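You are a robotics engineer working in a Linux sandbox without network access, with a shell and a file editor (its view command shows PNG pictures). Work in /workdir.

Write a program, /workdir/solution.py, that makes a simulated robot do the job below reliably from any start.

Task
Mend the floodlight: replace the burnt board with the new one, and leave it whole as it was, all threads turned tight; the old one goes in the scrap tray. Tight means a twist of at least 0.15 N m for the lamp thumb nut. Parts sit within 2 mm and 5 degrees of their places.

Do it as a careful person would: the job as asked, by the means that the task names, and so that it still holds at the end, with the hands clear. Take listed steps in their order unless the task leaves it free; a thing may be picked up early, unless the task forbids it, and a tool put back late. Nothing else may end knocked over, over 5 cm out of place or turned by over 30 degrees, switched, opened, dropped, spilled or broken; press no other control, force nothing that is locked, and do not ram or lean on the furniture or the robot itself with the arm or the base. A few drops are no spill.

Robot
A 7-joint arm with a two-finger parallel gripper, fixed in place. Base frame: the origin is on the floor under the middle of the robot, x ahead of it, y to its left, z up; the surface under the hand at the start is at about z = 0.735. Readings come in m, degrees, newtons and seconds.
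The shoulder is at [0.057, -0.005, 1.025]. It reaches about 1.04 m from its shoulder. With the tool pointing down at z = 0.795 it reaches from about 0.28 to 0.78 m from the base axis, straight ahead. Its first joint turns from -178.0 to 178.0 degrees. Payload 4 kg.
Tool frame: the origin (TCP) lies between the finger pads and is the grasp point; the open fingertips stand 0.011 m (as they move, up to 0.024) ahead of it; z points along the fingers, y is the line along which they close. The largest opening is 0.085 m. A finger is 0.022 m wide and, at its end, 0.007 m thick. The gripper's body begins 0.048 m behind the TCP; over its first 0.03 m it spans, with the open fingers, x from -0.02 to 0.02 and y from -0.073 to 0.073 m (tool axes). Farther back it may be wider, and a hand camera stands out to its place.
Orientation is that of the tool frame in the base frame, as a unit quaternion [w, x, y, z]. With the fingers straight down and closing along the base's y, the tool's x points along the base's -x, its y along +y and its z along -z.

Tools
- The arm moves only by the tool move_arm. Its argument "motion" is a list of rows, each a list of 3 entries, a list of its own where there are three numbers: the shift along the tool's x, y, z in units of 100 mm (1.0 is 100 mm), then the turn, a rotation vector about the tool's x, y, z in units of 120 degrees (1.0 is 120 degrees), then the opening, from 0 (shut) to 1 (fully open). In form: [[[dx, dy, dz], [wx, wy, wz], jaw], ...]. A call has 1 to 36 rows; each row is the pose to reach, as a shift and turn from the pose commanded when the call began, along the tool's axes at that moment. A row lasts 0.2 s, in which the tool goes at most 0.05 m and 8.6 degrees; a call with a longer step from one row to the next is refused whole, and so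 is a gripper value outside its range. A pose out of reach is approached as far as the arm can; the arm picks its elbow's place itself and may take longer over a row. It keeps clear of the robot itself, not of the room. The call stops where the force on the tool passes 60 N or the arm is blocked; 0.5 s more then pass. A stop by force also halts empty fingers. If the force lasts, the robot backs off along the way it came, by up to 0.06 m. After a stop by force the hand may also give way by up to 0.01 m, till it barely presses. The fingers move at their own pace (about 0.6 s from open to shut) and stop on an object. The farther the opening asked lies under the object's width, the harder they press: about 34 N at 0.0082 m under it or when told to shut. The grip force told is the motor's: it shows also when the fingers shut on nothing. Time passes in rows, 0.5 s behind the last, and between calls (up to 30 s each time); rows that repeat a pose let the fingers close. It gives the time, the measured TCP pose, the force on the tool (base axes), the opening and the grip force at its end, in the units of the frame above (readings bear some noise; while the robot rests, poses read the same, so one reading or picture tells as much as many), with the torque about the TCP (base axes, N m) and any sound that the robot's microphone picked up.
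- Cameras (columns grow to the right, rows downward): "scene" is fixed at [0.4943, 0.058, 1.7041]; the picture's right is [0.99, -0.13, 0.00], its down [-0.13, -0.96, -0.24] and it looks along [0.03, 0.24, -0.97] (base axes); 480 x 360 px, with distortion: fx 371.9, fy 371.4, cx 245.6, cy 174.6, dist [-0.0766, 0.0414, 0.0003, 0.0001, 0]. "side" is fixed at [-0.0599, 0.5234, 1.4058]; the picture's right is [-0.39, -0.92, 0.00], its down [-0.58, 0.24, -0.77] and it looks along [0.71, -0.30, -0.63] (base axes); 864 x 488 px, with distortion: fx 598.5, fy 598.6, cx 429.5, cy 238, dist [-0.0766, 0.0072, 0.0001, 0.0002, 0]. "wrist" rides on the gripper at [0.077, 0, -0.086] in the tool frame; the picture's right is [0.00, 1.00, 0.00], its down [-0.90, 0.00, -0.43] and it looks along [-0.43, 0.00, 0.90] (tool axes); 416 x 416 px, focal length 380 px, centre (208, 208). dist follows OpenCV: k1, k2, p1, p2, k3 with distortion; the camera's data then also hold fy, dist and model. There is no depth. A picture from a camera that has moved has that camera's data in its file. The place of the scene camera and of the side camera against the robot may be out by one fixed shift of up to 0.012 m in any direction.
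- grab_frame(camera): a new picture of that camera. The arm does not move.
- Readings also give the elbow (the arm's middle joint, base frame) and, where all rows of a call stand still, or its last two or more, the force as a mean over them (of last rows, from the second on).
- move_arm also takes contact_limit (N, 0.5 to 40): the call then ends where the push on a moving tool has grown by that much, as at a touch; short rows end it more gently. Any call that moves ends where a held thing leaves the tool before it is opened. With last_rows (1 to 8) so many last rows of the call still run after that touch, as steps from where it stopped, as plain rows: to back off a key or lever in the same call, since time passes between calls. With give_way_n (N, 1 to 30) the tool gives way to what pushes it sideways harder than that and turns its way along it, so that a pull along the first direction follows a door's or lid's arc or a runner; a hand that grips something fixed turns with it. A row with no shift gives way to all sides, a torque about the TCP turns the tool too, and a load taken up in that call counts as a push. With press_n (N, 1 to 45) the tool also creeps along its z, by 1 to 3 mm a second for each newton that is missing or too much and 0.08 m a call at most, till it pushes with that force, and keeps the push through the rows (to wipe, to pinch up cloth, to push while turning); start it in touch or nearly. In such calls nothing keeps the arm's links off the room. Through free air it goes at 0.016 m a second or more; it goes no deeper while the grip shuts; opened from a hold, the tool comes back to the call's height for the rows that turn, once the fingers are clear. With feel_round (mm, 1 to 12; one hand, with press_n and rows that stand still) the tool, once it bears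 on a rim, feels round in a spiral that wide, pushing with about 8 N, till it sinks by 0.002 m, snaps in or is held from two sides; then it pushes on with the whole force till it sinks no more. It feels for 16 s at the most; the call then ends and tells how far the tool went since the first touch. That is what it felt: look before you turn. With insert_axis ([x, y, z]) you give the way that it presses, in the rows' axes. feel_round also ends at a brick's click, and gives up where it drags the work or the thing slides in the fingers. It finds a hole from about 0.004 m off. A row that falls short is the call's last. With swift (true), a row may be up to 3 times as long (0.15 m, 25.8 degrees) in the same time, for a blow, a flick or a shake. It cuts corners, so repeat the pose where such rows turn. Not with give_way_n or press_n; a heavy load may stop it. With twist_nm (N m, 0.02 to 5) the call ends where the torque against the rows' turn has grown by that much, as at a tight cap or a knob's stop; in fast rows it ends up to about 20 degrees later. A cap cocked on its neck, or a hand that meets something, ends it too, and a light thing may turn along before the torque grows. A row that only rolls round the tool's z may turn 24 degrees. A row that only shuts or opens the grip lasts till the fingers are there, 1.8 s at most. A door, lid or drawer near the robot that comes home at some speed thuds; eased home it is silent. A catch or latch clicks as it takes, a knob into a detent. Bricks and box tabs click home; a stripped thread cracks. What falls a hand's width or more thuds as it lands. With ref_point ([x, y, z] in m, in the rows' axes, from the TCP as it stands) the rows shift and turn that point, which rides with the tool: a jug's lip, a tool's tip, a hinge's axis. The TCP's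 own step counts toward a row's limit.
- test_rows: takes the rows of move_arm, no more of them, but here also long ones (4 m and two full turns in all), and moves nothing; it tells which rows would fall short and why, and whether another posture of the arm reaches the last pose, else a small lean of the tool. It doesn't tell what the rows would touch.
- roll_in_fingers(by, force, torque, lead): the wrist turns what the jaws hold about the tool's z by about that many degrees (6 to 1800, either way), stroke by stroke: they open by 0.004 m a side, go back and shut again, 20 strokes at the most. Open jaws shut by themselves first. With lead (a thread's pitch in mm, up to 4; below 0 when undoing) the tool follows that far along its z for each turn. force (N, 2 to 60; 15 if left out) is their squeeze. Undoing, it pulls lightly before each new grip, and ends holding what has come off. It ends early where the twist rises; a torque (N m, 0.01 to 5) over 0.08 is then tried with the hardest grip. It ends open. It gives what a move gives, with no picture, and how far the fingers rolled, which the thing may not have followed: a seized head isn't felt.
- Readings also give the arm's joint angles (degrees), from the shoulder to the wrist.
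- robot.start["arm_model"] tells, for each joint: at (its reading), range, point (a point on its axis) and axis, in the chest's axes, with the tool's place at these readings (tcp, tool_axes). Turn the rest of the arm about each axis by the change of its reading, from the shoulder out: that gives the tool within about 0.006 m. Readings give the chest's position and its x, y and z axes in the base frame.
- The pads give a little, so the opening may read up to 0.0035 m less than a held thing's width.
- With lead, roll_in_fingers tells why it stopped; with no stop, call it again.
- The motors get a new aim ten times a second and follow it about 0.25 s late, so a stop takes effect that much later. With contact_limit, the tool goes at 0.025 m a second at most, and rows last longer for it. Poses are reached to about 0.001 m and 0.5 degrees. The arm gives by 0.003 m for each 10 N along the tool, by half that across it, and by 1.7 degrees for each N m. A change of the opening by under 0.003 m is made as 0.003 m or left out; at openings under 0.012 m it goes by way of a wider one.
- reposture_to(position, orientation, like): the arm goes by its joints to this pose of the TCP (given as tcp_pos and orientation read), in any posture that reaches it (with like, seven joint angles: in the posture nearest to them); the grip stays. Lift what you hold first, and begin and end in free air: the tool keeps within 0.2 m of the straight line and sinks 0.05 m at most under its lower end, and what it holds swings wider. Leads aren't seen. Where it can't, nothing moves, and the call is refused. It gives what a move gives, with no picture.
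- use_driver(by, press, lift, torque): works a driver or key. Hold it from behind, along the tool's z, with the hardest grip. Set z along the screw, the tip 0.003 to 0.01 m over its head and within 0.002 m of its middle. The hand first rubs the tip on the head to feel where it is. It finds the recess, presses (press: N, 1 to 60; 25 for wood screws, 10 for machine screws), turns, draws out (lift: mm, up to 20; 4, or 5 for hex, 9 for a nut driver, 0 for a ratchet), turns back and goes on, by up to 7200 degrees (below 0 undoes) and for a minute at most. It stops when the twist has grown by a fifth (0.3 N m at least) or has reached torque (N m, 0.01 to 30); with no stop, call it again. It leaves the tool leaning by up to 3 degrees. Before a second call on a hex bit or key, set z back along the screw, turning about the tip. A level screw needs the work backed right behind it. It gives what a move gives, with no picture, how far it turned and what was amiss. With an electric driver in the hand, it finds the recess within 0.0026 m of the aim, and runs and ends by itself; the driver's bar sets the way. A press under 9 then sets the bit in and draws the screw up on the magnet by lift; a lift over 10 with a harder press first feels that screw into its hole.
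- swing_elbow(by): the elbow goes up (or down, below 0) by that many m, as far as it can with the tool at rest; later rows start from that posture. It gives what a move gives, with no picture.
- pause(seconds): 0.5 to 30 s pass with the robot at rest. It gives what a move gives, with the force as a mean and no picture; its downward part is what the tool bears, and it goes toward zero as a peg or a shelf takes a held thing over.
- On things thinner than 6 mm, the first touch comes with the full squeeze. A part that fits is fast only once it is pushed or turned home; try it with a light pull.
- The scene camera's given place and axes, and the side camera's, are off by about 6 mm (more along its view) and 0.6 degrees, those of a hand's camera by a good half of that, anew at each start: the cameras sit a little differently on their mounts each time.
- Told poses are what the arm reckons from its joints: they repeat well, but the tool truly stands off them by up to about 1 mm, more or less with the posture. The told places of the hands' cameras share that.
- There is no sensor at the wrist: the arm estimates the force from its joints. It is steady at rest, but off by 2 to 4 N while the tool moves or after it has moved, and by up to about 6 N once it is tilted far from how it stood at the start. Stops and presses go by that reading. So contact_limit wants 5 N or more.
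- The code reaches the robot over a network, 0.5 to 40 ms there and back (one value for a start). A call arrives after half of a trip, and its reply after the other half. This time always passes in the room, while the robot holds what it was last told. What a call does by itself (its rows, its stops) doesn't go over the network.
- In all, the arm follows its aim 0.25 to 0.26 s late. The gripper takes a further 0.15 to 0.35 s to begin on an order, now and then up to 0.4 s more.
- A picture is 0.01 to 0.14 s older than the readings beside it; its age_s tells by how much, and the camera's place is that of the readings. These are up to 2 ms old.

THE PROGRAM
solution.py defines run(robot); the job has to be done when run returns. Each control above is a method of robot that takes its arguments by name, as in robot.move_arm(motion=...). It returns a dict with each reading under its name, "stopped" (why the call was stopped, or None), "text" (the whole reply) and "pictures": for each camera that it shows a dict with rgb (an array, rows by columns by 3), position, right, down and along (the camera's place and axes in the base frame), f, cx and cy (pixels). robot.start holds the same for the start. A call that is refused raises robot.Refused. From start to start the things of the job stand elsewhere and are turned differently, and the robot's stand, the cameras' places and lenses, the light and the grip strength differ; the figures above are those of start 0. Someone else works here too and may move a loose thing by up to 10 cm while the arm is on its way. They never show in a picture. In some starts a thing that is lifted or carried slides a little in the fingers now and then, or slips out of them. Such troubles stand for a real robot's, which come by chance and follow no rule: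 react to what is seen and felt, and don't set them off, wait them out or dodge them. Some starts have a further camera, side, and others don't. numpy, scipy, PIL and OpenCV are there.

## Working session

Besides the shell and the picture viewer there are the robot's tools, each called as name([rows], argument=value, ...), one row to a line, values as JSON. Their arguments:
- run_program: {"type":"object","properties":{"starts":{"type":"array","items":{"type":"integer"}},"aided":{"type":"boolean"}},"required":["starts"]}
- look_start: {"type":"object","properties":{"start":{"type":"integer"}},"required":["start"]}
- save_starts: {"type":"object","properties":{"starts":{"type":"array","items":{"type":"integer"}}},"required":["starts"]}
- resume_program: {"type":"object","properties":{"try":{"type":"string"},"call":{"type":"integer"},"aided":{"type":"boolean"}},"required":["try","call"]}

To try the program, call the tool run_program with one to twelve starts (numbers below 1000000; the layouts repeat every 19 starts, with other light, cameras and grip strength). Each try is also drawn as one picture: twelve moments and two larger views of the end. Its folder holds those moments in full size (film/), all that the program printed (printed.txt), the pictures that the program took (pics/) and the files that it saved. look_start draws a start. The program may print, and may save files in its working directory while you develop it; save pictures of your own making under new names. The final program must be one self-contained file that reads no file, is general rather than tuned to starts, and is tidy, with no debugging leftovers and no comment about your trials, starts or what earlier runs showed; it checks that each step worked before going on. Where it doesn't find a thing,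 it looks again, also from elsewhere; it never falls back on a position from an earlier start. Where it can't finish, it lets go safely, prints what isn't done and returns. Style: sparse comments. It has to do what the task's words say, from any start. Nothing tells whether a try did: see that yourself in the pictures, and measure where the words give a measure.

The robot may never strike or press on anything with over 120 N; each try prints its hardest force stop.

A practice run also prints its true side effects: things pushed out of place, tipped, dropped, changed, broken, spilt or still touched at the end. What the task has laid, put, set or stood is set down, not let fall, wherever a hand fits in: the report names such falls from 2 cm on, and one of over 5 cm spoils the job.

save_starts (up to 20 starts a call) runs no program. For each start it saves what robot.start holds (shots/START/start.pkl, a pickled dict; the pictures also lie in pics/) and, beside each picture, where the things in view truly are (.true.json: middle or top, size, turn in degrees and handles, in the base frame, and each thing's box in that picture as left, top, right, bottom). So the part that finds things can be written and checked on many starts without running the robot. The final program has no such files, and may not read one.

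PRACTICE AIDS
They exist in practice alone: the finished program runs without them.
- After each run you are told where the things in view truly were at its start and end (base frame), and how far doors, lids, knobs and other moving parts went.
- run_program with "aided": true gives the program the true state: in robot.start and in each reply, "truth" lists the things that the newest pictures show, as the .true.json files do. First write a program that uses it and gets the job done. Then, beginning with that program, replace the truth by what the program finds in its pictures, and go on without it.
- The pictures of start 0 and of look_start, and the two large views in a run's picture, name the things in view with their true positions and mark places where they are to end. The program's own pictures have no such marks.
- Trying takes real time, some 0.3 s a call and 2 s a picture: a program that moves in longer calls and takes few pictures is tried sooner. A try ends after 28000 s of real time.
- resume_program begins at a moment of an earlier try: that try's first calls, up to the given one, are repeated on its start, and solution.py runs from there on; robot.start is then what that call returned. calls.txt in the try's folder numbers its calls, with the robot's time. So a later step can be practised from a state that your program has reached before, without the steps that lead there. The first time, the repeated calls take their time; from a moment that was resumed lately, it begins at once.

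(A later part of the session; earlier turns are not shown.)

View /workdir/v/m.png

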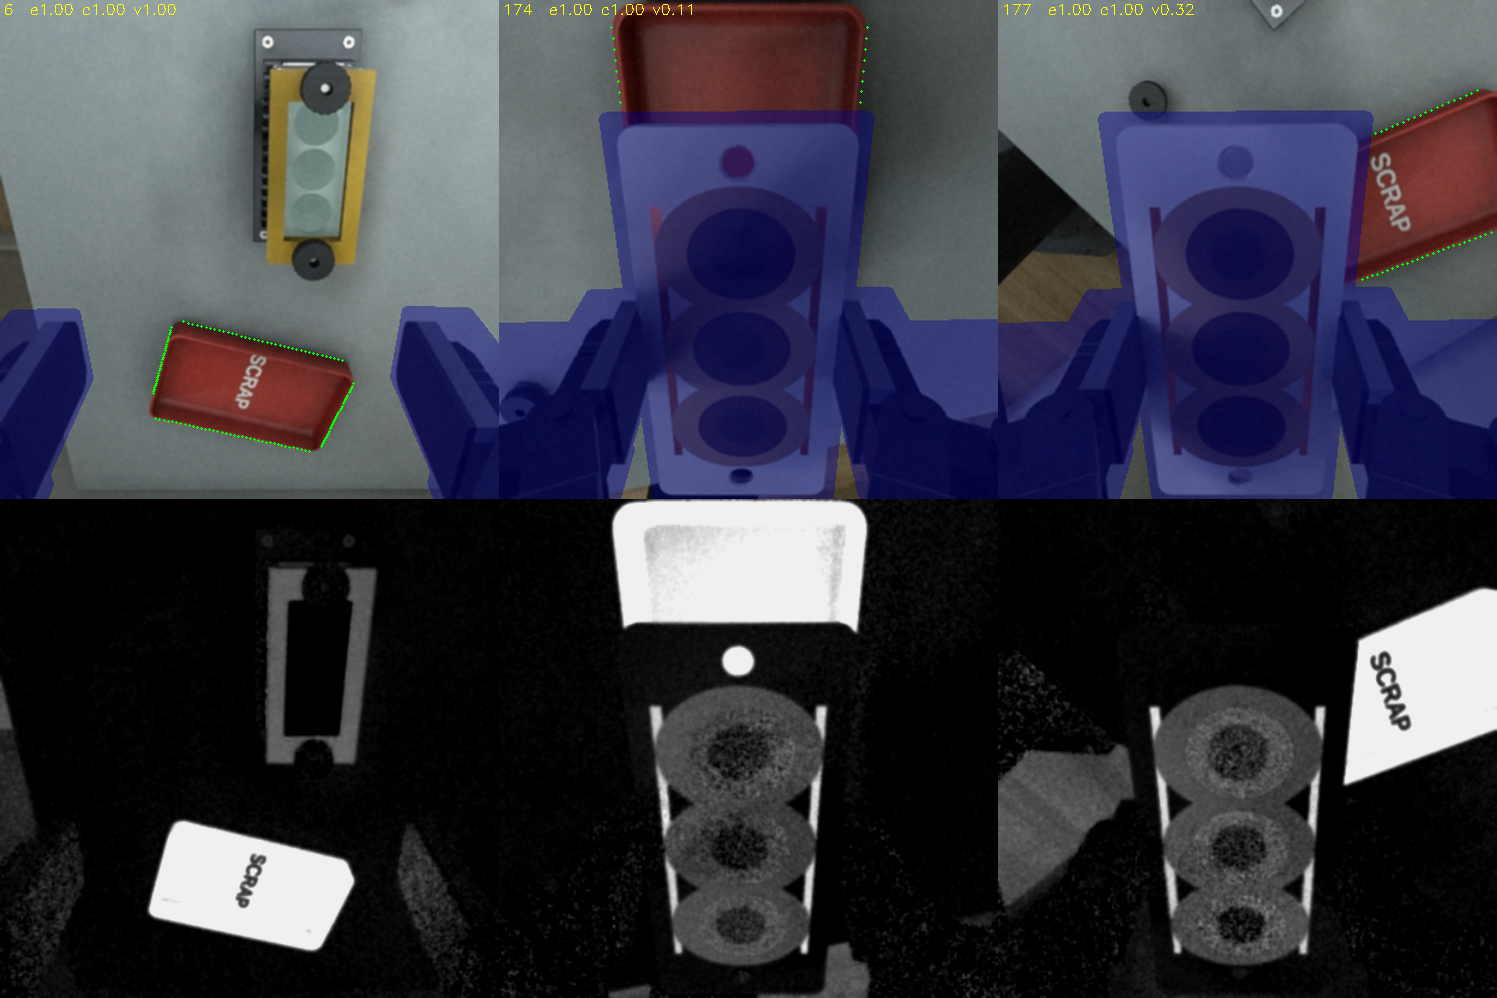

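```bash
cd /workdir && cat runs/0[12]*/log.txt runs/03*/log.txt | grep -o "| .*" | sed 's/[0-9.]\+/N/g' | grep -v "^| \[" | cut -c1-150 | sort | uniq -c | sort -rn | head -20; grep -n "Slipped" src/*.py dev/*.py | cut -c1-140; cat dev/inject.py
```

```text
   1611 | stopped in row N: CONTACT 
    123 | the twist at the wrist rose to the torque asked for {'fingers rolled': N, 'strokes': N}
     25 | stopped in row N: the held thing left the tool; the commanded pose is now the measured one 
     10 | stopped in row N: CONTACT {'hardest press of base, trunk or arm so far': 'N N', 'stops so far': N}
      5 | it turns too hard, or the strokes slip, at about N N m {'fingers rolled': N, 'strokes': N}
      3 | stopped in row N: the force on the tool passed its limit at N N (the readings are from after the stop); the commanded pose is now the measured one {
      2 | the twist at the wrist rose to the torque asked for {'stops so far': N, 'fingers rolled': N, 'strokes': N}
      2 | stopped in row N: the arm was blocked (upper arm on something outside); the commanded pose is now the measured one {'the upper arm leant on somethin
      2 | stopped in row N: CONTACT {'stops so far': N}
      2 | stopped in row N: CONTACT {'stops so far': 'N, the hardest at N N'}
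      1 | stopped in row N: the held thing left the tool; the commanded pose is now the measured one {'heard': 'thud'}
      1 | stopped in row N: the arm was blocked (hand on something outside); the commanded pose is now the measured one {'stops so far': N}
src/3_arm.py:7:class Slipped(Trouble):
src/3_arm.py:130:                raise Slipped(f"the {lost.shape.name} slipped out of the fingers")
src/4_job.py:466:                raise Slipped(f"the {part.shape.name} jams on the studs")
src/4_job.py:494:            raise Slipped(f"the {part.shape.name} sat askew in the fingers")
src/4_job.py:534:            except Slipped as slip:
src/4_job.py:606:            raise Slipped("the thumb nut isn't on its stud")
src/4_job.py:618:            raise Slipped("the thumb nut wasn't turned")
src/4_job.py:642:            raise Slipped("the fingers didn't get round the thumb nut")
src/4_job.py:707:            raise Slipped("the thumb nut had fallen over")
# ======== fault injection (development only)
import os as _os, re as _re, json as _json
_start=int(_re.search(r'start(\d+)',_os.getcwd())[1])
# step number -> [kind, mm]; steps: 1,2 nuts off; 3 frame 4 pane 5 reflector 6 spacer 7 burnt; 8 board 9 spacer 10 reflector 11 pane 12 frame; 13,14 nuts on
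_PLAN={int(k):v for k,v in _json.load(open('/workdir/dev/plan.json')).get(str(_start),{}).items()}
_S={'step':0,'origin':None}
_arm_run=Arm.run
def _inj_run(self,rows,**o):
    f=_PLAN.get(_S['step'])
    if self.load and f and f[0] in ('up','far','left'):
        if _S['origin'] is None: _S['origin']=self.load.seat if _S['step']<8 else self.load.pose
        org=_S['origin']
        def val(p):
            q=p@self.load.hold
            if f[0]=='left': return -gap_xy(q,self.load.seat)
            return q.p[2]-org.p[2] if f[0]=='up' else gap_xy(q,org)
        lim=f[1]*MM*(-1 if f[0]=='left' else 1)
        prev=self.aim
        for i,(p,j) in enumerate(rows):
            if val(p)>lim:
                t=np.clip((lim-val(prev))/(val(p)-val(prev)+1e-9),0,1)
                mid=Pose(prev.p+t*(p.p-prev.p),p.R); del _PLAN[_S['step']]
                print('INJECT',_S['step'],f)
                _arm_run(self,rows[:i]+[(mid,j)]*2)
                return _arm_run(self,[(mid,self.load.shape.width+5*MM)])
            prev=p
    return _arm_run(self,rows,**o)
Arm.run=_inj_run
_steps=Repair.steps
def _push(self,part,y,dx=0):
    arm=self.arm; loc=self.lamp.inv().of(part.pose.p); half=part.shape.width/2
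    print('INJECT push',part.shape.name,loc.round(3))
    def at(yy): return downward(self.lamp.of([loc[0]+dx*MM,yy,-FRAME_TOP+3*MM+fingertip(0)]),self.lamp.yaw-90)
    self.travel(at(loc[1]+half+20*MM),0); arm.run(arm.path(arm.aim,at(y*MM+half+11*MM),4*MM)); arm.go(arm.aim.moved(self.lamp.R[:,1]*5*MM)); self.rise()
def _inj_steps(self):
    for i,(n,s) in enumerate(_steps(self)):
        _S['step'],_S['origin']=i,None
        f=_PLAN.get(i)
        if f and f[0]=='push': _push(self,{10:self.covers[1],13:self.nuts[0],14:self.nuts[1]}[i],*f[1:])
        if f and f[0]=='stop': return
        yield n,s
Repair.steps=_inj_steps
```

```bash
cd /workdir; ls; wc -l src/*; cat src/3_arm.py
```

```text
__pycache__
build.py
c.sh
cal007.pkl
corr004.pkl
dev
e1.py
e2.py
e3.py
e4.py
e5.py
e6.py
ed.py
final_025.py
k.sh
light.py
lm.py
marg.py
mont.py
odd.py
pics
range.py
runs
shots
solution.py
src
src_009
src_013
src_021
src_025
start0
stats.py
summ.py
t1.py
t10.py
t11.py
t12.py
t13.py
t14.py
t15.py
t16.py
t17.py
t18.py
t19.py
t2.py
t20.py
t21.py
t22.py
t23.py
t24.py
t25.py
t26.py
t27.py
t28.py
t29.py
t3.py
t30.py
t31.py
t32.py
t33.py
t34.py
t35.py
t36.py
t37.py
t38.py
t39.py
t4.py
t40.py
t5.py
t6.py
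t7.py
t8.py
t9.py
tray.pkl
tray2.pkl
v
vt.py
  215 src/1_geometry.py
  355 src/2_vision.py
  238 src/3_arm.py
  761 src/4_job.py
 1569 total
# ---------------------------------------------------------------- arm and hand camera

FINGERS_DOWN = np.diag([1.0, -1.0, -1.0])
WIDE_OPEN = 85 * MM


class Slipped(Trouble):
    """The held thing has left the fingers."""


def downward(p, yaw):
    return Pose(p, turn(UP, yaw) @ FINGERS_DOWN)


def hand_points(opening):
    """Points on the undersides of the fingers, the gripper's body and the camera, in the tool frame."""
    outline = ((11, 0, 0), (11, 4, 0), (11, 7.5, 0), (12, 12, 12),
               (13, 17, 25), (14, 22, 33), (19, 27, 40), (19, 32, 45))
    fingers = [(x, side * (opening / 2 / MM + y), fingertip(opening) / MM - z)
               for side in (-1, 1) for half, y, z in outline for x in np.linspace(-half, half, 6)]
    body = dots(range(-20, 21, 8), range(-66, 67, 6), -62) + dots(range(-38, 101, 6), range(-36, 37, 6), -72)
    return np.array(fingers + body) * MM


class Arm:
    """Moves in the base frame. `aim` is the commanded pose, from which all rows start."""

    def __init__(self, robot):
        self.robot = robot
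        self.reply = robot.start
        self.aim = self.tool
        self.jaw = WIDE_OPEN
        self.load = None
        model = robot.start["arm_model"]
        chest = Pose(robot.start["chest position"], np.transpose(robot.start["chest axes"]))
        base, shoulder, _, elbow, _, wrist, _ = chest.of(model["point"])
        self.shoulder = np.array([*base[:2], shoulder[2]])
        self.reach = norm(elbow - self.shoulder) + norm(wrist - elbow) - 8 * MM
        self.hand_length = norm(chest.of(model["tcp"]) - wrist)

    @property
    def tool(self):
        w, x, y, z = self.reply["orientation"]
        return Pose(self.reply["tcp_pos"], Rotation.from_quat([x, y, z, w]).as_matrix())

    @property
    def opening(self):
        return self.reply["grip_width"]

    @property
    def high_up(self):
        return self.tool.p[2] > TABLE_ABOUT + TRAVEL - 15 * MM

    def wrist(self, pose):
        """The wrist's place, from the shoulder."""
        return pose.of([0, 0, -self.hand_length]) - self.shoulder

    def azimuth(self, pose):
        x, y, _ = pose.p - self.shoulder
        return np.degrees(np.arctan2(y, x))

    def spin(self, start, goal):
        """The turn from one yaw to another; the long way round, where the last joint needs it."""
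        wrist, spin = self.reply["joint angles"][6], wrap(goal.yaw - start.yaw)
        end = wrist + wrap(start.yaw - self.azimuth(start) - wrist) + spin + self.azimuth(start) - self.azimuth(goal)
        return spin - 360 * np.sign(end) if abs(end) > 180 and abs(spin) > 10 else spin

    def handy(self, pose):
        """A symmetric thing's pose, the way round that suits the wrist."""
        if abs(wrap(pose.yaw - self.azimuth(pose) - 70)) <= 90:
            return pose
        return pose @ level((0, 0, 0), 180)

    def reaches(self, pose):
        return norm(self.wrist(pose)) <= self.reach

    def leaned(self, pose, pivot=0.0):
        """The tool leaned outward as far as the reach needs, about a point ahead of the TCP."""
        point = pose.of([0, 0, pivot])
        axis = unit(np.cross(point - self.shoulder, UP))
        for degrees in np.arange(0, 25, 0.25):
            R = turn(axis, degrees) @ pose.R
            lean = Pose(point - pivot * R[:, 2], R)
            if self.reaches(lean):
                return lean
        raise Trouble("the place is out of reach")

    def pulled_in(self, pose):
        inward = unit((self.shoulder - pose.p) * [1, 1, 0]) * 3 * MM
        for _ in range(300):
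            if self.reaches(pose):
                break
            pose = pose.moved(inward)
        return pose

    def path(self, start, goal, stride):
        spin = self.spin(start, goal)
        rest = Rotation.from_matrix((turn(UP, spin) @ start.R).T @ goal.R).as_rotvec(degrees=True)
        n = int(max(norm(goal.p - start.p) / stride, (abs(spin) + norm(rest)) / 8)) + 1
        return [(Pose(start.p + t * (goal.p - start.p), turn(UP, t * spin) @ start.R @ turn(rest, t)), self.jaw)
                for t in np.arange(1, n + 1) / n]

    def rolling(self, start, degrees, jaw):
        """Rows that only roll the tool; positive is the way that drives a nut down."""
        n = int(np.ceil(abs(degrees) / 23.99))
        return [(start @ level((0, 0, 0), degrees * k / n), jaw) for k in range(1, n + 1)]

    def run(self, rows, **options):
        """Go through rows of (pose, opening); False if something stopped the arm."""
        for first in range(0, len(rows), 36):
            start, motion, turned = self.aim, [], np.zeros(3)
            for self.aim, self.jaw in rows[first:first + 36]:
                step = start.inv() @ self.aim
                short = Rotation.from_matrix(step.R).as_rotvec(degrees=True)
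                turned = min(short, short - 360 * unit(short), key=lambda w: norm(w - turned))
                motion.append([(step.p / 0.1).tolist(), (turned / 120).tolist(),
                               float(np.clip(self.jaw / WIDE_OPEN, 0, 1))])
            goal, self.aim = self.aim, start
            self.reply = self.robot.move_arm(motion=motion, **options)
            stopped = self.reply["stopped"] or next((key for key in self.reply if "out of reach" in key), None)
            if not stopped:
                self.aim = goal
            elif "row's line" in stopped:
                way = unit(goal.p - start.p)
                self.aim = start.moved(way * ((self.tool.p - start.p) @ way))
            else:
                self.aim = self.tool
            if self.load and not self.holds(self.load.shape):
                lost, self.load = self.load, None
                raise Slipped(f"the {lost.shape.name} slipped out of the fingers")
            if stopped:
                return False
        return True

    def holds(self, shape):
        return -3.5 * MM < self.opening - shape.width < 2.0 * MM

    def is_at(self, goal, distance, degrees):
        miss = goal.inv() @ self.tool
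        return norm(miss.p) < distance and Rotation.from_matrix(miss.R).magnitude() < np.radians(degrees)

    def raise_elbow(self):
        self.reply = self.robot.swing_elbow(by=0.3)

    def keep_elbow_in(self):
        aside = unit(np.cross(self.wrist(self.tool), UP)) @ (self.reply["elbow"] - self.shoulder)
        if self.high_up and abs(aside) > 0.09:
            self.raise_elbow()

    def sweep(self, rows):
        """A long move goes in legs, because the elbow swings out toward the room as the hand turns."""
        if len(rows) < 6:
            return self.run(rows)
        for leg in np.array_split(np.arange(len(rows)), 1 + len(rows) // 10):
            self.keep_elbow_in()
            if not self.run([rows[i] for i in leg]):
                return False
        self.keep_elbow_in()
        return True

    def straight_to(self, goal):
        for _ in range(3):
            rows = self.path(self.aim, goal, 0.025 if self.load else 0.04)
            if self.sweep(rows + rows[-1:]):
                if self.is_at(goal, 1.6 * MM, 0.8):
                    return True
                self.aim = self.tool
        return self.is_at(goal, 5 * MM, 3)

    def untwist(self, pose):
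        """Go by the joints to a pose high over the bench, with the elbow up and the wrist straight."""
        azimuth = float(self.azimuth(pose))
        x, y, z, w = Rotation.from_matrix(pose.R).as_quat().tolist()
        with suppress(self.robot.Refused):
            self.reply = self.robot.reposture_to(position=pose.p.tolist(), orientation=[w, x, y, z],
                                                 like=[azimuth, 20, 0, 80, 0, 80, float(wrap(pose.yaw - azimuth))])
            self.aim = pose if self.is_at(pose, 1.6 * MM, 0.8) else self.tool

    def go(self, goal, jaw=None):
        """A straight move through free air; in another posture, if a joint comes to its end or the wrist flips."""
        goal = self.leaned(goal)
        if jaw is not None:
            self.jaw = jaw
        arrived = self.straight_to(goal)
        flipped = self.reply["joint angles"][5] < 0
        if (flipped or not arrived) and self.high_up and goal.p[2] > TABLE_ABOUT + TRAVEL - 15 * MM:
            high = max(goal.p[2], TABLE_ABOUT + OVERVIEW)
            self.straight_to(self.pulled_in(self.tool.at_height(high)))
            self.untwist(self.pulled_in(goal.at_height(high)))
            arrived = self.straight_to(goal)
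        if not arrived:
            raise Trouble("the arm can't get where it has to")

    def feel_to(self, z, limit=6, gentle=8 * MM):
        """Straight up or down until something is met; returns the way left to go."""
        for _ in range(4):
            before, way = self.tool.p[2], z - self.aim.p[2]
            near = self.aim.at_height(z - np.clip(way, -gentle, gentle))
            rows = self.path(self.aim, near, 10 * MM) + self.path(near, near.at_height(z), 1 * MM)
            if self.run(rows, contact_limit=limit):
                return 0.0
            if abs(self.tool.p[2] - before) < 0.8 * MM:
                break
        return abs(self.tool.p[2] - z)

    def grip(self, jaw):
        self.run([(self.aim, jaw)])

    def tighten(self, degrees, torque):
        """Turn the nut between the fingers; True once the twist has reached the torque."""
        self.reply = self.robot.roll_in_fingers(by=degrees, force=20, torque=torque, lead=PITCH / MM)
        self.aim, self.jaw = self.tool, self.opening
        return "torque asked" in (self.reply["stopped"] or "")


class Eye:
    """The hand camera."""

    def __init__(self, robot, arm):
        self.robot, self.arm = robot, arm
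        self.mount = arm.tool.inv() @ View(robot.start["pictures"]["wrist"]).told
        self.error = None
        self.cast = None

    def look(self):
        view = View(self.robot.grab_frame(camera="wrist")["pictures"]["wrist"], self.cast)
        view.tool = view.told @ self.mount.inv()
        if self.error is not None:
            view.camera = view.told.nudged(self.error)
        hide_fingers(view, view.tool, self.arm.opening, 10 if self.error is None else 3)
        return view

    def viewpoint(self, p, z, yaw):
        """The tool pose at height z that has the point p in view, clear of the fingers."""
        ahead = (z - p[2] - self.mount.p[2]) * np.tan(np.radians(20)) - self.mount.p[0]
        return self.arm.pulled_in(downward(p, yaw).nudged([ahead, 0, 0, 0, 0, 0]).at_height(z))
```

```bash
cd /workdir; cat src/4_job.py
```

```text
# ---------------------------------------------------------------- the bench

CELL = 2 * MM


@dataclass(eq=False)
class Part:
    shape: Shape
    seat: Pose          # its place on the lamp
    pose: Pose          # where it was last known to be
    tips: float         # how far over its underside the fingertips are to end
    ledge: float = 0.0  # the height of what stands out under it on the lamp
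    hold: Pose = None   # its pose in the tool frame while it is held
    spot: Pose = None   # the place that it is to be parked on
    tight: bool = False

    def __post_init__(self):
        self.faces = [self.shape] + [BURNT_BACK] * (self.shape is BURNT_BOARD)

    @property
    def is_nut(self):
        return self.shape in HEAD_DEPTH

    @property
    def seated(self):
        return norm(self.pose.p - self.seat.p) < 2.5 * MM and self.pose.tilt < 3

    @property
    def on_studs(self):
        rise = self.pose.p[2] - self.seat.p[2]
        return gap_xy(self.pose, self.seat) < 5 * MM and rise > -4 * MM

    @property
    def parked(self):
        return gap_xy(self.pose, self.spot) < 10 * MM and self.pose.tilt < 10


class Bench:
    """Finds the things on the table and remembers where they are."""

    def __init__(self, robot):
        self.robot = robot
        self.arm = Arm(robot)
        self.eye = Eye(robot, self.arm)
        self.table = TABLE_ABOUT
        self.lamp = self.rack = self.tray = None
        self.parts = []
        self.grid = np.stack(np.meshgrid(*[np.arange(-0.32, 0.32, CELL)] * 2, [-FRAME_TOP]), -1)[:, :, 0]
        self.bare = np.zeros(self.grid.shape[:2], np.uint8)

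    def rise(self):
        arm = self.arm
        if arm.aim.p[2] < self.table + TRAVEL - 5 * MM:
            arm.go(arm.aim.at_height(self.table + TRAVEL))

    def travel(self, goal, jaw=None):
        """Up, across above everything on the bench, and down by feel; False if something is in the way."""
        arm, safe = self.arm, self.table + TRAVEL
        if goal.p[2] > safe - 5 * MM:
            self.rise()
            arm.go(goal, jaw)
            return True
        near = gap_xy(arm.aim, goal) < 6 * MM and abs(wrap(goal.yaw - arm.aim.yaw)) < 6
        if not near:
            self.rise()
        if not near or arm.aim.p[2] > goal.p[2] + 6 * MM:
            arm.go(goal.at_height(arm.aim.p[2] if near else safe), jaw)
            if arm.feel_to(goal.p[2], 8, 0):
                return False
        if gap_xy(arm.aim, goal) > 1 * MM or abs(arm.aim.p[2] - goal.p[2]) > 1 * MM:
            arm.go(goal, jaw)
        return True

    def look_at(self, p, height, yaw):
        """A view of the place p; past the held part, if there is one."""
        load = self.arm.load
        if load:
            p = level(p, yaw).of([0, 0.11 * np.sign(wrap(self.arm.azimuth(Pose(p)) - yaw + 180)), 0])
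        self.travel(self.eye.viewpoint(p, self.table + height, yaw), None if load else WIDE_OPEN)
        view = self.eye.look()
        if load:
            view.hide((view.tool @ load.hold).of(load.shape.corners(1 * MM)))
        return view

    def looks_around(self, guess):
        """Views of the guessed place from several sides, then of the rest of the bench."""
        bench = [self.lamp.of([x, y, -FRAME_TOP]) for x, y in ((0.17, 0), (0, 0.12), (-0.17, 0), (0, -0.05))]
        sides = (70, -20, -110)
        places = [(guess.p, side) for side in sides if guess is not None] + [(p, side) for side in sides for p in bench]
        for p, side in places:
            yield self.look_at(p, OVERVIEW, self.arm.azimuth(Pose(p)) + side)

    def find_lamp(self):
        arm, top = self.arm, self.table + FRAME_TOP
        home = arm.aim
        guesses = [s for picture in self.robot.start["pictures"].values()
                   for s in detect(View(picture), LAMP, [top], freedom(z=5))]
        arm.untwist(downward(home.p, arm.azimuth(home) + 100))
        for side in (130, 75, 20, -35, -90, -145, None):
            guesses = sorted((s for s in guesses if s.edges > 0.6 and s.share_in_view > 0.4), key=lambda s: -s.edges)
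            for guess in guesses[:3]:
                pose = arm.handy(guess.pose.at_height(top))
                arm.go(self.eye.viewpoint(pose.p, max(home.p[2], self.table + 0.32), pose.yaw))
                view = self.eye.look()
                for seen in detect(view, LAMP, [top], freedom(z=5), near=pose.p, radius=0.12)[:1]:
                    if seen.good(0.68):
                        self.lamp = arm.handy(seen.pose.at_height(top))
                        self.eye.cast = view.cast
                        return
            if side is not None:
                arm.go(downward(home.p, arm.azimuth(home) + side))
                fixed = View(self.robot.grab_frame(camera="scene")["pictures"]["scene"])
                guesses = [s for view in (self.eye.look(), fixed) for s in detect(view, LAMP, [top], freedom(z=5))]
        raise Trouble("the floodlight can't be found")

    def lamp_views(self, twist):
        for height, forward, sides in ((OVERVIEW, 40 * MM, (0, -90, -180)), (TRAVEL, 0, (-180, -90, 0))):
            for side in sides:
                over = self.lamp.of([0, 0 if side == -90 else forward, height - FRAME_TOP])
                self.arm.go(self.arm.pulled_in(downward(over, self.lamp.yaw + side + twist)))
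                yield self.eye.look()

    def measure_lamp(self):
        """Views from three sides tell the lamp's place and the camera's error; a touch tells the height."""
        arm, opening = self.arm, 40 * MM
        for twist in (0, -20, 20):
            views = list(self.lamp_views(twist))
            _, lamp, misfit = calibrate(views, self.lamp)
            if misfit < 1:
                break
        else:
            raise Trouble("the floodlight doesn't show clearly enough")
        touch = downward(lamp.p + UP * fingertip(opening), lamp.yaw)
        arm.go(touch.moved(UP * 22 * MM), opening)
        if not arm.feel_to(touch.p[2] - 10 * MM, gentle=18 * MM):
            raise Trouble("the floodlight's frame isn't where it was seen")
        top = arm.tool.p[2] - fingertip(arm.opening)
        self.table = top - FRAME_TOP
        self.rise()
        self.eye.error, lamp, misfit = calibrate(views, lamp.at_height(top))
        if misfit > 1.2:
            raise Trouble("the views of the floodlight don't agree")
        self.lamp = level(lamp.at_height(top).p, lamp.yaw)
        return views[:3]

    def find_tray(self, views):
        for view in views:
            view.hide(self.lamp.of(box_corners((-62, 62), (-28, 28), (-76, 8)) * MM))
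            pose = detect_tray(view, self.table + TRAY.height, self.lamp.p)
            if pose:
                self.tray = self.arm.handy(pose)
                return
        raise Trouble("the scrap tray can't be found")

    def find_rack(self, view, board):
        """The parts rest that the new board lies across; its long edges leave it free to slide in a fit."""
        top = self.table + RACK.height
        view.hide(board.of(NEW_BOARD.corners(1 * MM)))
        axes = [board.at_height(top) @ level((0, 0, 0), 90)] + candidates(view, RACK, top, count=1)
        seen = max((fit(view, RACK, axis @ level((x * MM, 0, 0)), freedom(), (9, 7, 5, 3, 2))
                    for axis in axes for x in range(-120, 121, 15)),
                   key=lambda s: s.edges * s.share_in_view * s.colour)
        if seen.good(0.75, 0.4):
            self.rack = seen.pose

    def ground(self, pose):
        """What lies under a place: the height that carries a plate, and the height of the floor."""
        for thing, shape, rest, floor in ((self.tray, TRAY, TRAY_FLOOR, TRAY_FLOOR),
                                          (self.rack, RACK, RACK_TOP, RACK_FLOOR)):
            if thing and shape.covers(thing, pose.p):
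                return self.table + rest, self.table + floor
        return self.table, self.table

    def possible(self, part, shape, pose):
        """Within reach, and not inside the table, the lamp or another part."""
        top, bottom = pose.p[2], pose.p[2] - shape.height
        if bottom < self.table - 6 * MM or not 0.15 < gap_xy(pose, Pose(self.arm.shoulder)) < self.arm.reach + 0.1:
            return False
        if FRAME.covers(self.lamp, pose.p) and top < min(part.seat.p[2], self.table + FRAME_TOP) - 8 * MM:
            return False
        if part.is_nut and LAMP.covers(self.lamp, pose.p, 3 * MM) and bottom < self.table + FIN_TOP - 4 * MM:
            return False
        for other in self.parts:
            if other is not part:
                gap = gap_xy(pose, other.pose)
                shared = min(top - other.pose.p[2] + other.shape.height, other.pose.p[2] - bottom)
                if gap < 12 * MM and shared > 4 * MM or gap < 20 * MM and other.is_nut and part.is_nut:
                    return False
        return True

    def settled(self, part, view, seen):
        """The seen pose laid level on what is under it, if the picture bears that out."""
        shape, pose = seen.shape, seen.pose
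        under = [*self.ground(pose), self.table, self.table + RACK_TOP]
        if part.spot and gap_xy(pose, part.spot) < 20 * MM:
            under.insert(0, part.spot.p[2])
        for z in [part.seat.p[2]] if gap_xy(pose, part.seat) < 6 * MM else np.add(under, shape.height):
            rise = pose.p[2] - z
            if pose.tilt < 15 and abs(rise) < 6 * MM:
                flat = fit(view, shape, level(view.on_ray(pose.p, z), pose.yaw), freedom(), (4, 3, 2))
                if flat.edges > seen.edges - 0.12 or pose.tilt < (4 if shape.round else 2) and abs(rise) < 2.5 * MM:
                    return flat.pose
        return pose

    def sight(self, part, view, radius=0.13):
        """Bring the part's pose up to date from this view; False if it doesn't show."""
        found = [fit(view, part.shape, part.pose, LOOSE)]
        if not (found[0].good(0.7) and norm(found[0].pose.p - part.pose.p) < 6 * MM):
            for shape in part.faces:
                found += detect(view, shape, [self.table + shape.height + z for z in (0, RACK_TOP)], LOOSE,
                                near=part.pose.p, radius=radius, count=3)
                found += detect(view, shape, [part.seat.p[2], self.table + STUD_TOP + shape.height], LOOSE,
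                                near=self.lamp.p, radius=0.05, count=2)
        found = best_first(s for s in found if s.shape is not BURNT_BACK or s.good(0.86, 0.7))[:7]
        if part.is_nut:
            found = [fit_posture(view, s, self.ground(s.pose)[1]) for s in found if s.good(0.42)]
        elif not any(s.edges > 0.9 for s in found[:1]):
            found = [fit_leaning(view, s) for s in found]
        for seen in best_first(s for s in found if s.good(0.69 if part.is_nut else 0.62)):
            pose = self.settled(part, view, seen)
            if self.possible(part, seen.shape, pose):
                if seen.shape is part.shape:
                    period = 1 if part.shape.round else 180
                    pose = pose @ level((0, 0, 0), period * round((part.pose.yaw - pose.yaw) / period))
                part.shape, part.pose = seen.shape, pose
                return True
        return False

    def locate(self, part):
        """Look for the part where it last was, and then all round."""
        near = self.look_at(part.pose.p, TRAVEL, self.arm.handy(part.pose).yaw)
        if self.sight(part, near, 0.2):
            return
        if not any(self.sight(part, view, 1.0) for view in self.looks_around(part.pose)):
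            raise Trouble(f"the {part.shape.name} can't be found")

    def overlap(self, points, but=None):
        """How deep the points reach into the things on the bench, taken as upright boxes; below 0 if clear."""
        boxes = [(self.lamp, 0, 0, 77, 36, 6), (self.lamp, 0, 0, 60, 30, 38)]
        for side in (-1, 1):
            boxes += [(self.lamp, 50 * side, 0, 3, 3, 88),
                      (self.tray, 83 * side, 0, 2, 50, 24), (self.tray, 0, 48 * side, 85, 2, 24),
                      (self.rack, 0, 30 * side, 145, 3, 12)]
        boxes = [(pose, np.array(sizes) * MM) for pose, *sizes in boxes if pose]
        boxes += [(part.pose, [0, 0, part.shape.length / 2, part.shape.width / 2, part.pose.p[2] - self.table])
                  for part in self.parts if part is not but]
        depth = -5 * MM
        for pose, (x, y, half_x, half_y, height) in boxes:
            inside = [half_x + 1 * MM, half_y + 1 * MM] - np.abs(pose.inv().of(points)[:, :2] - [x, y])
            depth = max(depth, np.minimum(inside.min(1), self.table + height - points[:, 2]).max())
        return depth

    def map_table(self, view):
        """Mark the bare table round the lamp, on a grid in the lamp's axes."""
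        uv = view.project(self.lamp.of(self.grid))
        image = sample(view.soft, uv)
        shade = np.log(cv2.GaussianBlur(image.mean(2), (0, 0), 1) + 5)
        slope = np.hypot(*[cv2.Sobel(shade, cv2.CV_32F, *d) / 8 for d in ((1, 0), (0, 1))])
        plain = view.shows(uv) & view.is_colour(image, "grey") & (slope < 0.022)
        square = np.ones((3, 3), np.uint8)
        _, regions = cv2.connectedComponents(cv2.erode(plain.astype(np.uint8), square), connectivity=4)
        counts = np.bincount(regions[(np.abs(self.grid[..., :2]) < [0.11, 0.09]).all(-1)])
        self.bare |= cv2.dilate(np.uint8(np.isin(regions, 1 + np.flatnonzero(counts[1:] > 150))), square)

    def is_bare(self, points):
        cells = (self.lamp.inv().of(points) - self.grid[0, 0])[:, :2] / CELL
        return sample(self.bare, cells, cv2.BORDER_CONSTANT).all()

    def table_spot(self, part):
        """A bare place out of the way, on the robot's side of the lamp if it can be, with room for the hand."""
        shape, world = part.shape, self.lamp.of(self.grid)
        from_tray = -np.sign(self.lamp.inv().of(self.tray.p)[0])
        x, y = self.grid[..., 0] * from_tray, self.grid[..., 1] * np.sign(self.lamp.inv().of(self.arm.shoulder)[1])
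        distance = norm((world - self.arm.shoulder)[..., :2], axis=-1)
        for view in chain([None], self.looks_around(None)):
            if view:
                self.map_table(view)
            bare = self.bare.copy()
            for other in self.parts:
                for pose in filter(None, (other.pose if other is not part else None, other.spot)):
                    room = 25 * MM if part.is_nut and not other.is_nut else 6 * MM
                    bare[other.shape.covers(pose, world, room)] = 0
            for margin, side in ((20 * MM, y), (14 * MM, y), (14 * MM, np.abs(y))):
                half = np.array([shape.width / 2 + margin, shape.length / 2 + margin / 2])
                free = cv2.erode(bare, np.ones(2 * (half / CELL).astype(int) + 1, np.uint8), borderValue=0) > 0
                free &= (side > 80 * MM + shape.width / 2) | (np.abs(x) > 0.19) & (side > 0)
                free &= (distance > 0.26) & (distance < 0.68)
                if free.any():
                    best = np.where(free, np.hypot(x + 0.1, y - 0.13), np.inf).argmin()
< truncated lines 290-443 >
...           tool = Pose(grasp.tool.p + found.p - expected.p, turn(UP, change.yaw) @ grasp.tool.R)
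            arm.go(tool.at_height(arm.aim.p[2]), grasp.opening)
            if arm.feel_to(tool.p[2], 8, 4 * MM) < 1.5 * MM:
                seen = fit(self.eye.look(), shape, part.pose, freedom(z=1, tilt=1))
                if seen.good(0.45, 0.4) and gap_xy(seen.pose, part.pose) < 3 * MM:
                    arm.grip(0)
                    if arm.holds(shape):
                        return self.lift(part, seen.pose, grasp.opening)
                    arm.grip(grasp.opening)
            failed.append(tool)
            arm.go(arm.aim.at_height(hover))
        raise Trouble(f"the {shape.name} can't be gripped")

    def lift(self, part, pose, opening):
        arm = self.arm
        if part.shape.round:
            pose = pose @ level((0, 0, 0), arm.tool.yaw - pose.yaw)
        hold = arm.tool.inv() @ pose
        arm.load, part.hold = part, hold.moved([0, -hold.p[1], 0])
        if FRAME.covers(self.lamp, pose.p):
            if arm.feel_to(self.table + TRAVEL, 18, 0) > 10 * MM:
                arm.feel_to(arm.aim.p[2] - 60 * MM, 6, 0)
                self.release(part, pose)
                raise Slipped(f"the {part.shape.name} jams on the studs")
        else:
            arm.go(arm.aim.moved(UP * 20 * MM))
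            self.rise()

    def check_hold(self, part):
        """Measure how the part sits in the fingers; returns the view, with the part masked."""
        view, shape = self.eye.look(), part.shape
        start, reaches = view.tool @ part.hold, (10, 6, 4, 2)
        spread = np.array([8 * MM, 2 * MM, 3 * MM, *np.radians([3, 8, 3])])
        seen = fit(view, shape, start, spread, reaches)
        for xs, angles in (((0,), (0,)), ((-8, -4, 0, 4, 8), (-21, -14, -7, 0, 7, 14, 21))):
            if not seen.good(0.7):
                tries = [start.nudged([x * MM, 0, z * MM, 0, np.radians(a), 0])
                         for x in xs for z in (0, -3, -6, -9, -12) for a in angles]
                seen = max([seen] + [fit(view, shape, t, spread, reaches) for t in tries], key=lambda s: s.merit)
        change = start.inv() @ seen.pose
        if shape.round and abs(change.p[2]) < 1.5 * MM and change.tilt < 4:
            seen = fit(view, shape, start, freedom(xy=5, z=0.3, yaw=0.001), reaches)
        if seen.good(0.45, 0.4):
            part.hold = view.tool.inv() @ seen.pose
        view.hide((view.tool @ part.hold).of(shape.corners(1 * MM)))
        return view

    def regrip_if_askew(self, part):
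        off, lean = (2.5 * MM, 4) if part.shape.round else (14 * MM, 12)
        if abs(part.hold.p[0]) > off or part.hold.tilt > lean:
            self.park(part)
            raise Slipped(f"the {part.shape.name} sat askew in the fingers")

    # ---- setting down

    def release(self, part, pose):
        arm = self.arm
        arm.load, part.pose = None, pose
        arm.grip(part.shape.width + 8 * MM)
        self.rise()

    def over(self, part, place):
        """Carry the held part above a place and see how it sits."""
        self.travel((place @ part.hold.inv()).at_height(self.table + TRAVEL))
        return self.check_hold(part)

    def set_down(self, part):
        """Lower the held part onto its spot and let go; False if something is in the way."""
        arm, rest = self.arm, part.spot.moved(UP * part.shape.height)
        goal = self.clear_of_floor(rest @ part.hold.inv(), part.shape, self.ground(rest)[1])
        if (not self.travel(arm.leaned(goal.moved(UP * 35 * MM)))
                or arm.feel_to(goal.p[2] - 5 * MM, 6, 10 * MM) > 11 * MM):
            self.rise()
            return False
        self.release(part, rest)
        return True

    def park(self, part):
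        for _ in range(4):
            self.over(part, part.spot)
            if self.set_down(part):
                return
            part.spot = self.table_spot(part)
        raise Trouble(f"the {part.shape.name} can't be set down")

    def carry(self, part, deliver, arrived):
        """Take a part and deliver it, again and again till it is seen to have arrived."""
        for _ in range(8):
            try:
                (self.unscrew if part.shape is NUT and part.on_studs else self.pick_up)(part)
                deliver(part)
            except Slipped as slip:
                print(f"Looking again: {slip}.")
                self.arm.load = None
                self.arm.grip(part.shape.width + 8 * MM)
                self.rise()
            if not self.sight(part, self.eye.look(), 0.3):
                part.pose = level(self.arm.tool.at_height(self.table + part.shape.height).p, part.pose.yaw)
            elif arrived(part):
                return
            self.locate(part)
            if arrived(part):
                return
        raise Trouble(f"the {part.shape.name} doesn't get to its place")

    # ---- the old board

    def in_tray(self, part):
        def masked(view):
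            view.hide(part.pose.of(part.shape.corners()), 1)
            return view

        self.find_tray(map(masked, self.looks_around(self.tray)))
        inside = TRAY.covers(self.tray, part.pose.of(part.shape.corners())).all()
        return inside and part.pose.p[2] < self.table + TRAY_FLOOR + part.shape.height + 4 * MM

    def scrap(self, part):
        for _ in range(4):
            part.spot = self.tray.at_height(self.table + TRAY_FLOOR)
            seen = fit(self.over(part, part.spot), TRAY, self.tray, freedom(xy=3, yaw=2))
            if (seen.edges > 0.5 or seen.share_in_view < 0.08) and self.set_down(part):
                return
            self.find_tray(self.looks_around(self.tray))
        raise Trouble("the burnt board can't be laid in the scrap tray")

    # ---- plates onto the studs

    def seat_as_seen(self, part, view):
        """The part's seat, corrected by where this view shows the lamp's foot."""
        seen = fit(view, LAMP_FOOT, self.lamp, freedom(xy=0.7, yaw=0.01), (4, 3, 2))
        if seen.edges > 0.7 and gap_xy(seen.pose, self.lamp) < 2 * MM:
            return part.seat.moved((seen.pose.p - self.lamp.p) * [1, 1, 0])
        return part.seat

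    def stack(self, part):
        arm = self.arm
        on_tips = self.table + STUD_TOP + part.shape.height - part.seat.p[2]
        for nudge in NUDGES:
            view = self.over(part, part.seat)
            self.regrip_if_askew(part)
            home = self.seat_as_seen(part, view).nudged([*nudge, 0, 0, 0, 0]) @ part.hold.inv()
            arm.go(home.moved(UP * (on_tips + 5 * MM)))
            if not arm.feel_to(home.p[2] + on_tips - 7 * MM, 6, 10 * MM):
                self.check_hold(part)
                if (arm.tool @ part.hold).tilt < 3.5:
                    home = self.clear_of_floor(part.seat @ part.hold.inv(), part.shape, part.ledge)
                    if arm.feel_to(home.p[2] - 3 * MM, 7, 7 * MM) < 7 * MM:
                        return self.release(part, part.seat)
            arm.feel_to(self.table + TRAVEL, 18, 0)
        raise Trouble(f"the {part.shape.name} doesn't go over the studs")

    # ---- nuts

    def nut_grasp(self, nut, rise, side):
        z = nut.seat.p[2] - NUT.height + rise + nut.tips + fingertip(NUT.width)
        return downward(nut.seat.at_height(z).p, self.arm.azimuth(nut.seat) + side)

    def nut_rise(self, nut, guess):
        """How far over its seat a nut on the stud is seen to be."""
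        view = self.eye.look()
        seen = max((fit(view, NUT, nut.seat.moved(UP * (guess + dz * MM)), freedom(xy=0.15, z=5))
                    for dz in (0, -3, 3)), key=lambda s: s.merit)
        if not fit(view, NUT, seen.pose, freedom(xy=1, z=2, tilt=1), (4, 3, 2)).good(0.55, 0.4):
            raise Slipped("the thumb nut isn't on its stud")
        nut.pose = seen.pose
        return seen.pose.p[2] - nut.seat.p[2]

    def stroke(self, degrees, jaw, bias, pull=0.0):
        """Grip, turn under a light push or pull, and then tug; returns how far the hand rose."""
        arm = self.arm
        before, start = arm.tool.p[2], arm.aim.moved(UP * bias)
        rows = [(arm.aim, jaw), (start, jaw)] + arm.rolling(start, degrees, jaw)
        if pull:
            rows += [(rows[-1][0].at_height(before + pull), jaw)] * 2
        if not arm.run(rows) or not arm.holds(NUT):
            raise Slipped("the thumb nut wasn't turned")
        return arm.tool.p[2] - before

    def swing_back(self, nut, rise, degrees, side):
        """Let go of the nut and turn the open hand back."""
        arm = self.arm
        relaxed = arm.aim.at_height(arm.tool.p[2])
        start = self.nut_grasp(nut, rise, side) @ level((0, 0, 0), -degrees)
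        arm.run([(relaxed, arm.jaw), (relaxed, NUT_OPENING), (start, NUT_OPENING)]
                + arm.rolling(start, degrees, NUT_OPENING))

    def over_stud(self, nut, side, jaw=None):
        """Above the stud, with the elbow placed for long strokes."""
        arm = self.arm
        self.travel(self.nut_grasp(nut, 0, 0).at_height(self.table + TRAVEL), jaw)
        arm.raise_elbow()
        arm.run(arm.rolling(arm.aim, -side, arm.jaw))

    def unscrew(self, nut):
        arm, side = self.arm, -STROKE / 2
        nut.tight = False
        self.over_stud(nut, side, NUT_OPENING)
        rise = max(0.0, self.nut_rise(nut, nut.pose.p[2] - nut.seat.p[2]))
        if arm.feel_to(self.nut_grasp(nut, rise, side).p[2], 8, 4 * MM) > 2 * MM:
            raise Slipped("the fingers didn't get round the thumb nut")
        for _ in range(16):
            depth = arm.tool.p[2] - nut.seat.p[2] - rise
            gain = self.stroke(-STROKE, 0, 2.5 * MM, 6 * MM)
            if gain > 3.8 * MM:
                arm.load, nut.hold = nut, Pose([0, 0, depth], FINGERS_DOWN)
                return self.rise()
            rise += np.clip(gain, 0, PITCH * STROKE / 360)
            self.swing_back(nut, rise, STROKE, side)
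        raise Trouble("the thumb nut doesn't come off")

    def start_thread(self, nut):
        """Set the held nut on the stud and turn it till it can't be pulled off."""
        arm, side = self.arm, STROKE / 2
        landing = nut.seat.p[2] + 6 * MM
        self.over_stud(nut, side)
        for nudge in NUDGES:
            view = self.check_hold(nut)
            self.regrip_if_askew(nut)
            target = level(self.seat_as_seen(nut, view).at_height(landing).p, arm.azimuth(nut.seat) + side)
            home = target.nudged([*nudge, 0, 0, 0, 0]) @ Pose(nut.hold.p, FINGERS_DOWN).inv()
            arm.go(home.moved(UP * 7 * MM))
            arm.feel_to(home.p[2] - 4 * MM, 6, 9 * MM)
            landed = arm.tool.p[2] - home.p[2]
            gain = self.stroke(STROKE, 0, -1.8 * MM, 4 * MM)
            if gain < 1 * MM:
                arm.load = None
                return 6 * MM + landed + gain
            self.rise()
            arm.run(arm.rolling(arm.aim, -STROKE, 0))
        raise Trouble("the thumb nut doesn't catch its thread")

    def quarter_turn(self, nut):
        """Tip a nut from its face onto its edge, or from there onto its collar, by leaning the hand over."""
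        arm, on_edge = self.arm, nut.shape is NUT_ON_EDGE
        after, x, z, lean = (NUT, -4, -4, -30) if on_edge else (NUT_ON_EDGE, 3, -1.4, -20)
        yaw = (nut.pose if on_edge else nut.spot).yaw
        result = level(nut.pose.at_height(self.table + after.height).p, yaw)
        hold = Pose([x * MM, 0, z * MM + fingertip(NUT.width)])
        start, end = (downward(head, yaw + 180) @ Pose(R=turn([0, 1, 0], degrees)) @ hold.inv()
                      for head, degrees in ((nut.pose.p - UP * HEAD_DEPTH[nut.shape], lean),
                                            (result.p - UP * HEAD_DEPTH[after], 60)))
        if self.travel(start.moved(UP * 25 * MM), NUT_OPENING) and arm.feel_to(start.p[2], 8, 4 * MM) < 1.5 * MM:
            arm.grip(0)
            if arm.holds(NUT):
                arm.go(start.moved(UP * 25 * MM))
                arm.go(end.moved(UP * 15 * MM))
                arm.feel_to(end.p[2] - 1.5 * MM, 6, 8 * MM)
                nut.shape, nut.pose = after, result
            arm.grip(NUT_OPENING)
        self.rise()

    def turn_up(self, nut):
        self.park(nut)
        for _ in range(3):
            self.locate(nut)
            aligned = nut.shape is NUT_OVER or abs(wrap(nut.pose.yaw - nut.spot.yaw)) < 20
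            if nut.shape is NUT or not (nut.parked and aligned):
                break
            self.quarter_turn(nut)

    def screw_on(self, nut):
        arm, side = self.arm, STROKE / 2
        if nut.shape is not NUT:
            self.turn_up(nut)
            raise Slipped("the thumb nut had fallen over")
        rise = self.start_thread(nut)
        for count in range(14):
            self.swing_back(nut, rise, -STROKE, side)
            before, rise = rise, self.nut_rise(nut, rise)
            self.stroke(STROKE, NUT_LIGHT_GRIP, -0.5 * MM)
            if rise < 0.5 * MM or count and rise < 2.5 * MM and before - rise < -0.5 * MM:
                break
            rise -= PITCH * STROKE / 360
        self.swing_back(nut, max(0.0, rise), -STROKE / 2, 0)
        for torque in [TIGHT] * 2 + [0.75 * TIGHT] * 4:
            if arm.tighten(400, torque):
                break
        else:
            raise Trouble("the thumb nut doesn't get tight")
        self.nut_rise(nut, 0.0)
        arm.go(self.nut_grasp(nut, 0, 0).at_height(self.table + TRAVEL), NUT_OPENING)
        nut.tight = True

    # ---- all in order

    def steps(self):
        def moves(words, parts, deliver, arrived):
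            return [(words.format(part.shape.name), partial(self.carry, part, deliver, arrived)) for part in parts]

        yield "find the things", self.survey
        yield from moves("take off the {}", self.nuts + self.covers[::-1], self.park, lambda part: part.parked)
        yield from moves("lay the {} in the scrap tray", [self.burnt], self.scrap, self.in_tray)
        yield from moves("put on the {}", [self.board] + self.covers, self.stack, lambda part: part.seated)
        yield from moves("screw the {} tight", self.nuts, self.screw_on, lambda nut: nut.seated and nut.tight)

    def withdraw(self):
        """Set down what is still held and take the hand away."""
        arm = self.arm
        if arm.load and not self.set_down(arm.load):
            arm.feel_to(self.table, 6, 0)
        arm.load = None
        arm.grip(min(WIDE_OPEN, arm.opening + 8 * MM))
        self.rise()
        arm.go(arm.pulled_in(arm.aim.at_height(self.table + OVERVIEW)))


def run(robot):
    job = Repair(robot)
    try:
        for name, step in job.steps():
            step()
            print("done:", name)
        print("The floodlight is mended.")
    except (Trouble, robot.Refused) as trouble:
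        print(f"Not done, from this step on: {name} ({trouble}).")
    try:
        job.withdraw()
    except (Trouble, robot.Refused) as trouble:
        print(f"The hand may not be clear: {trouble}.")
```

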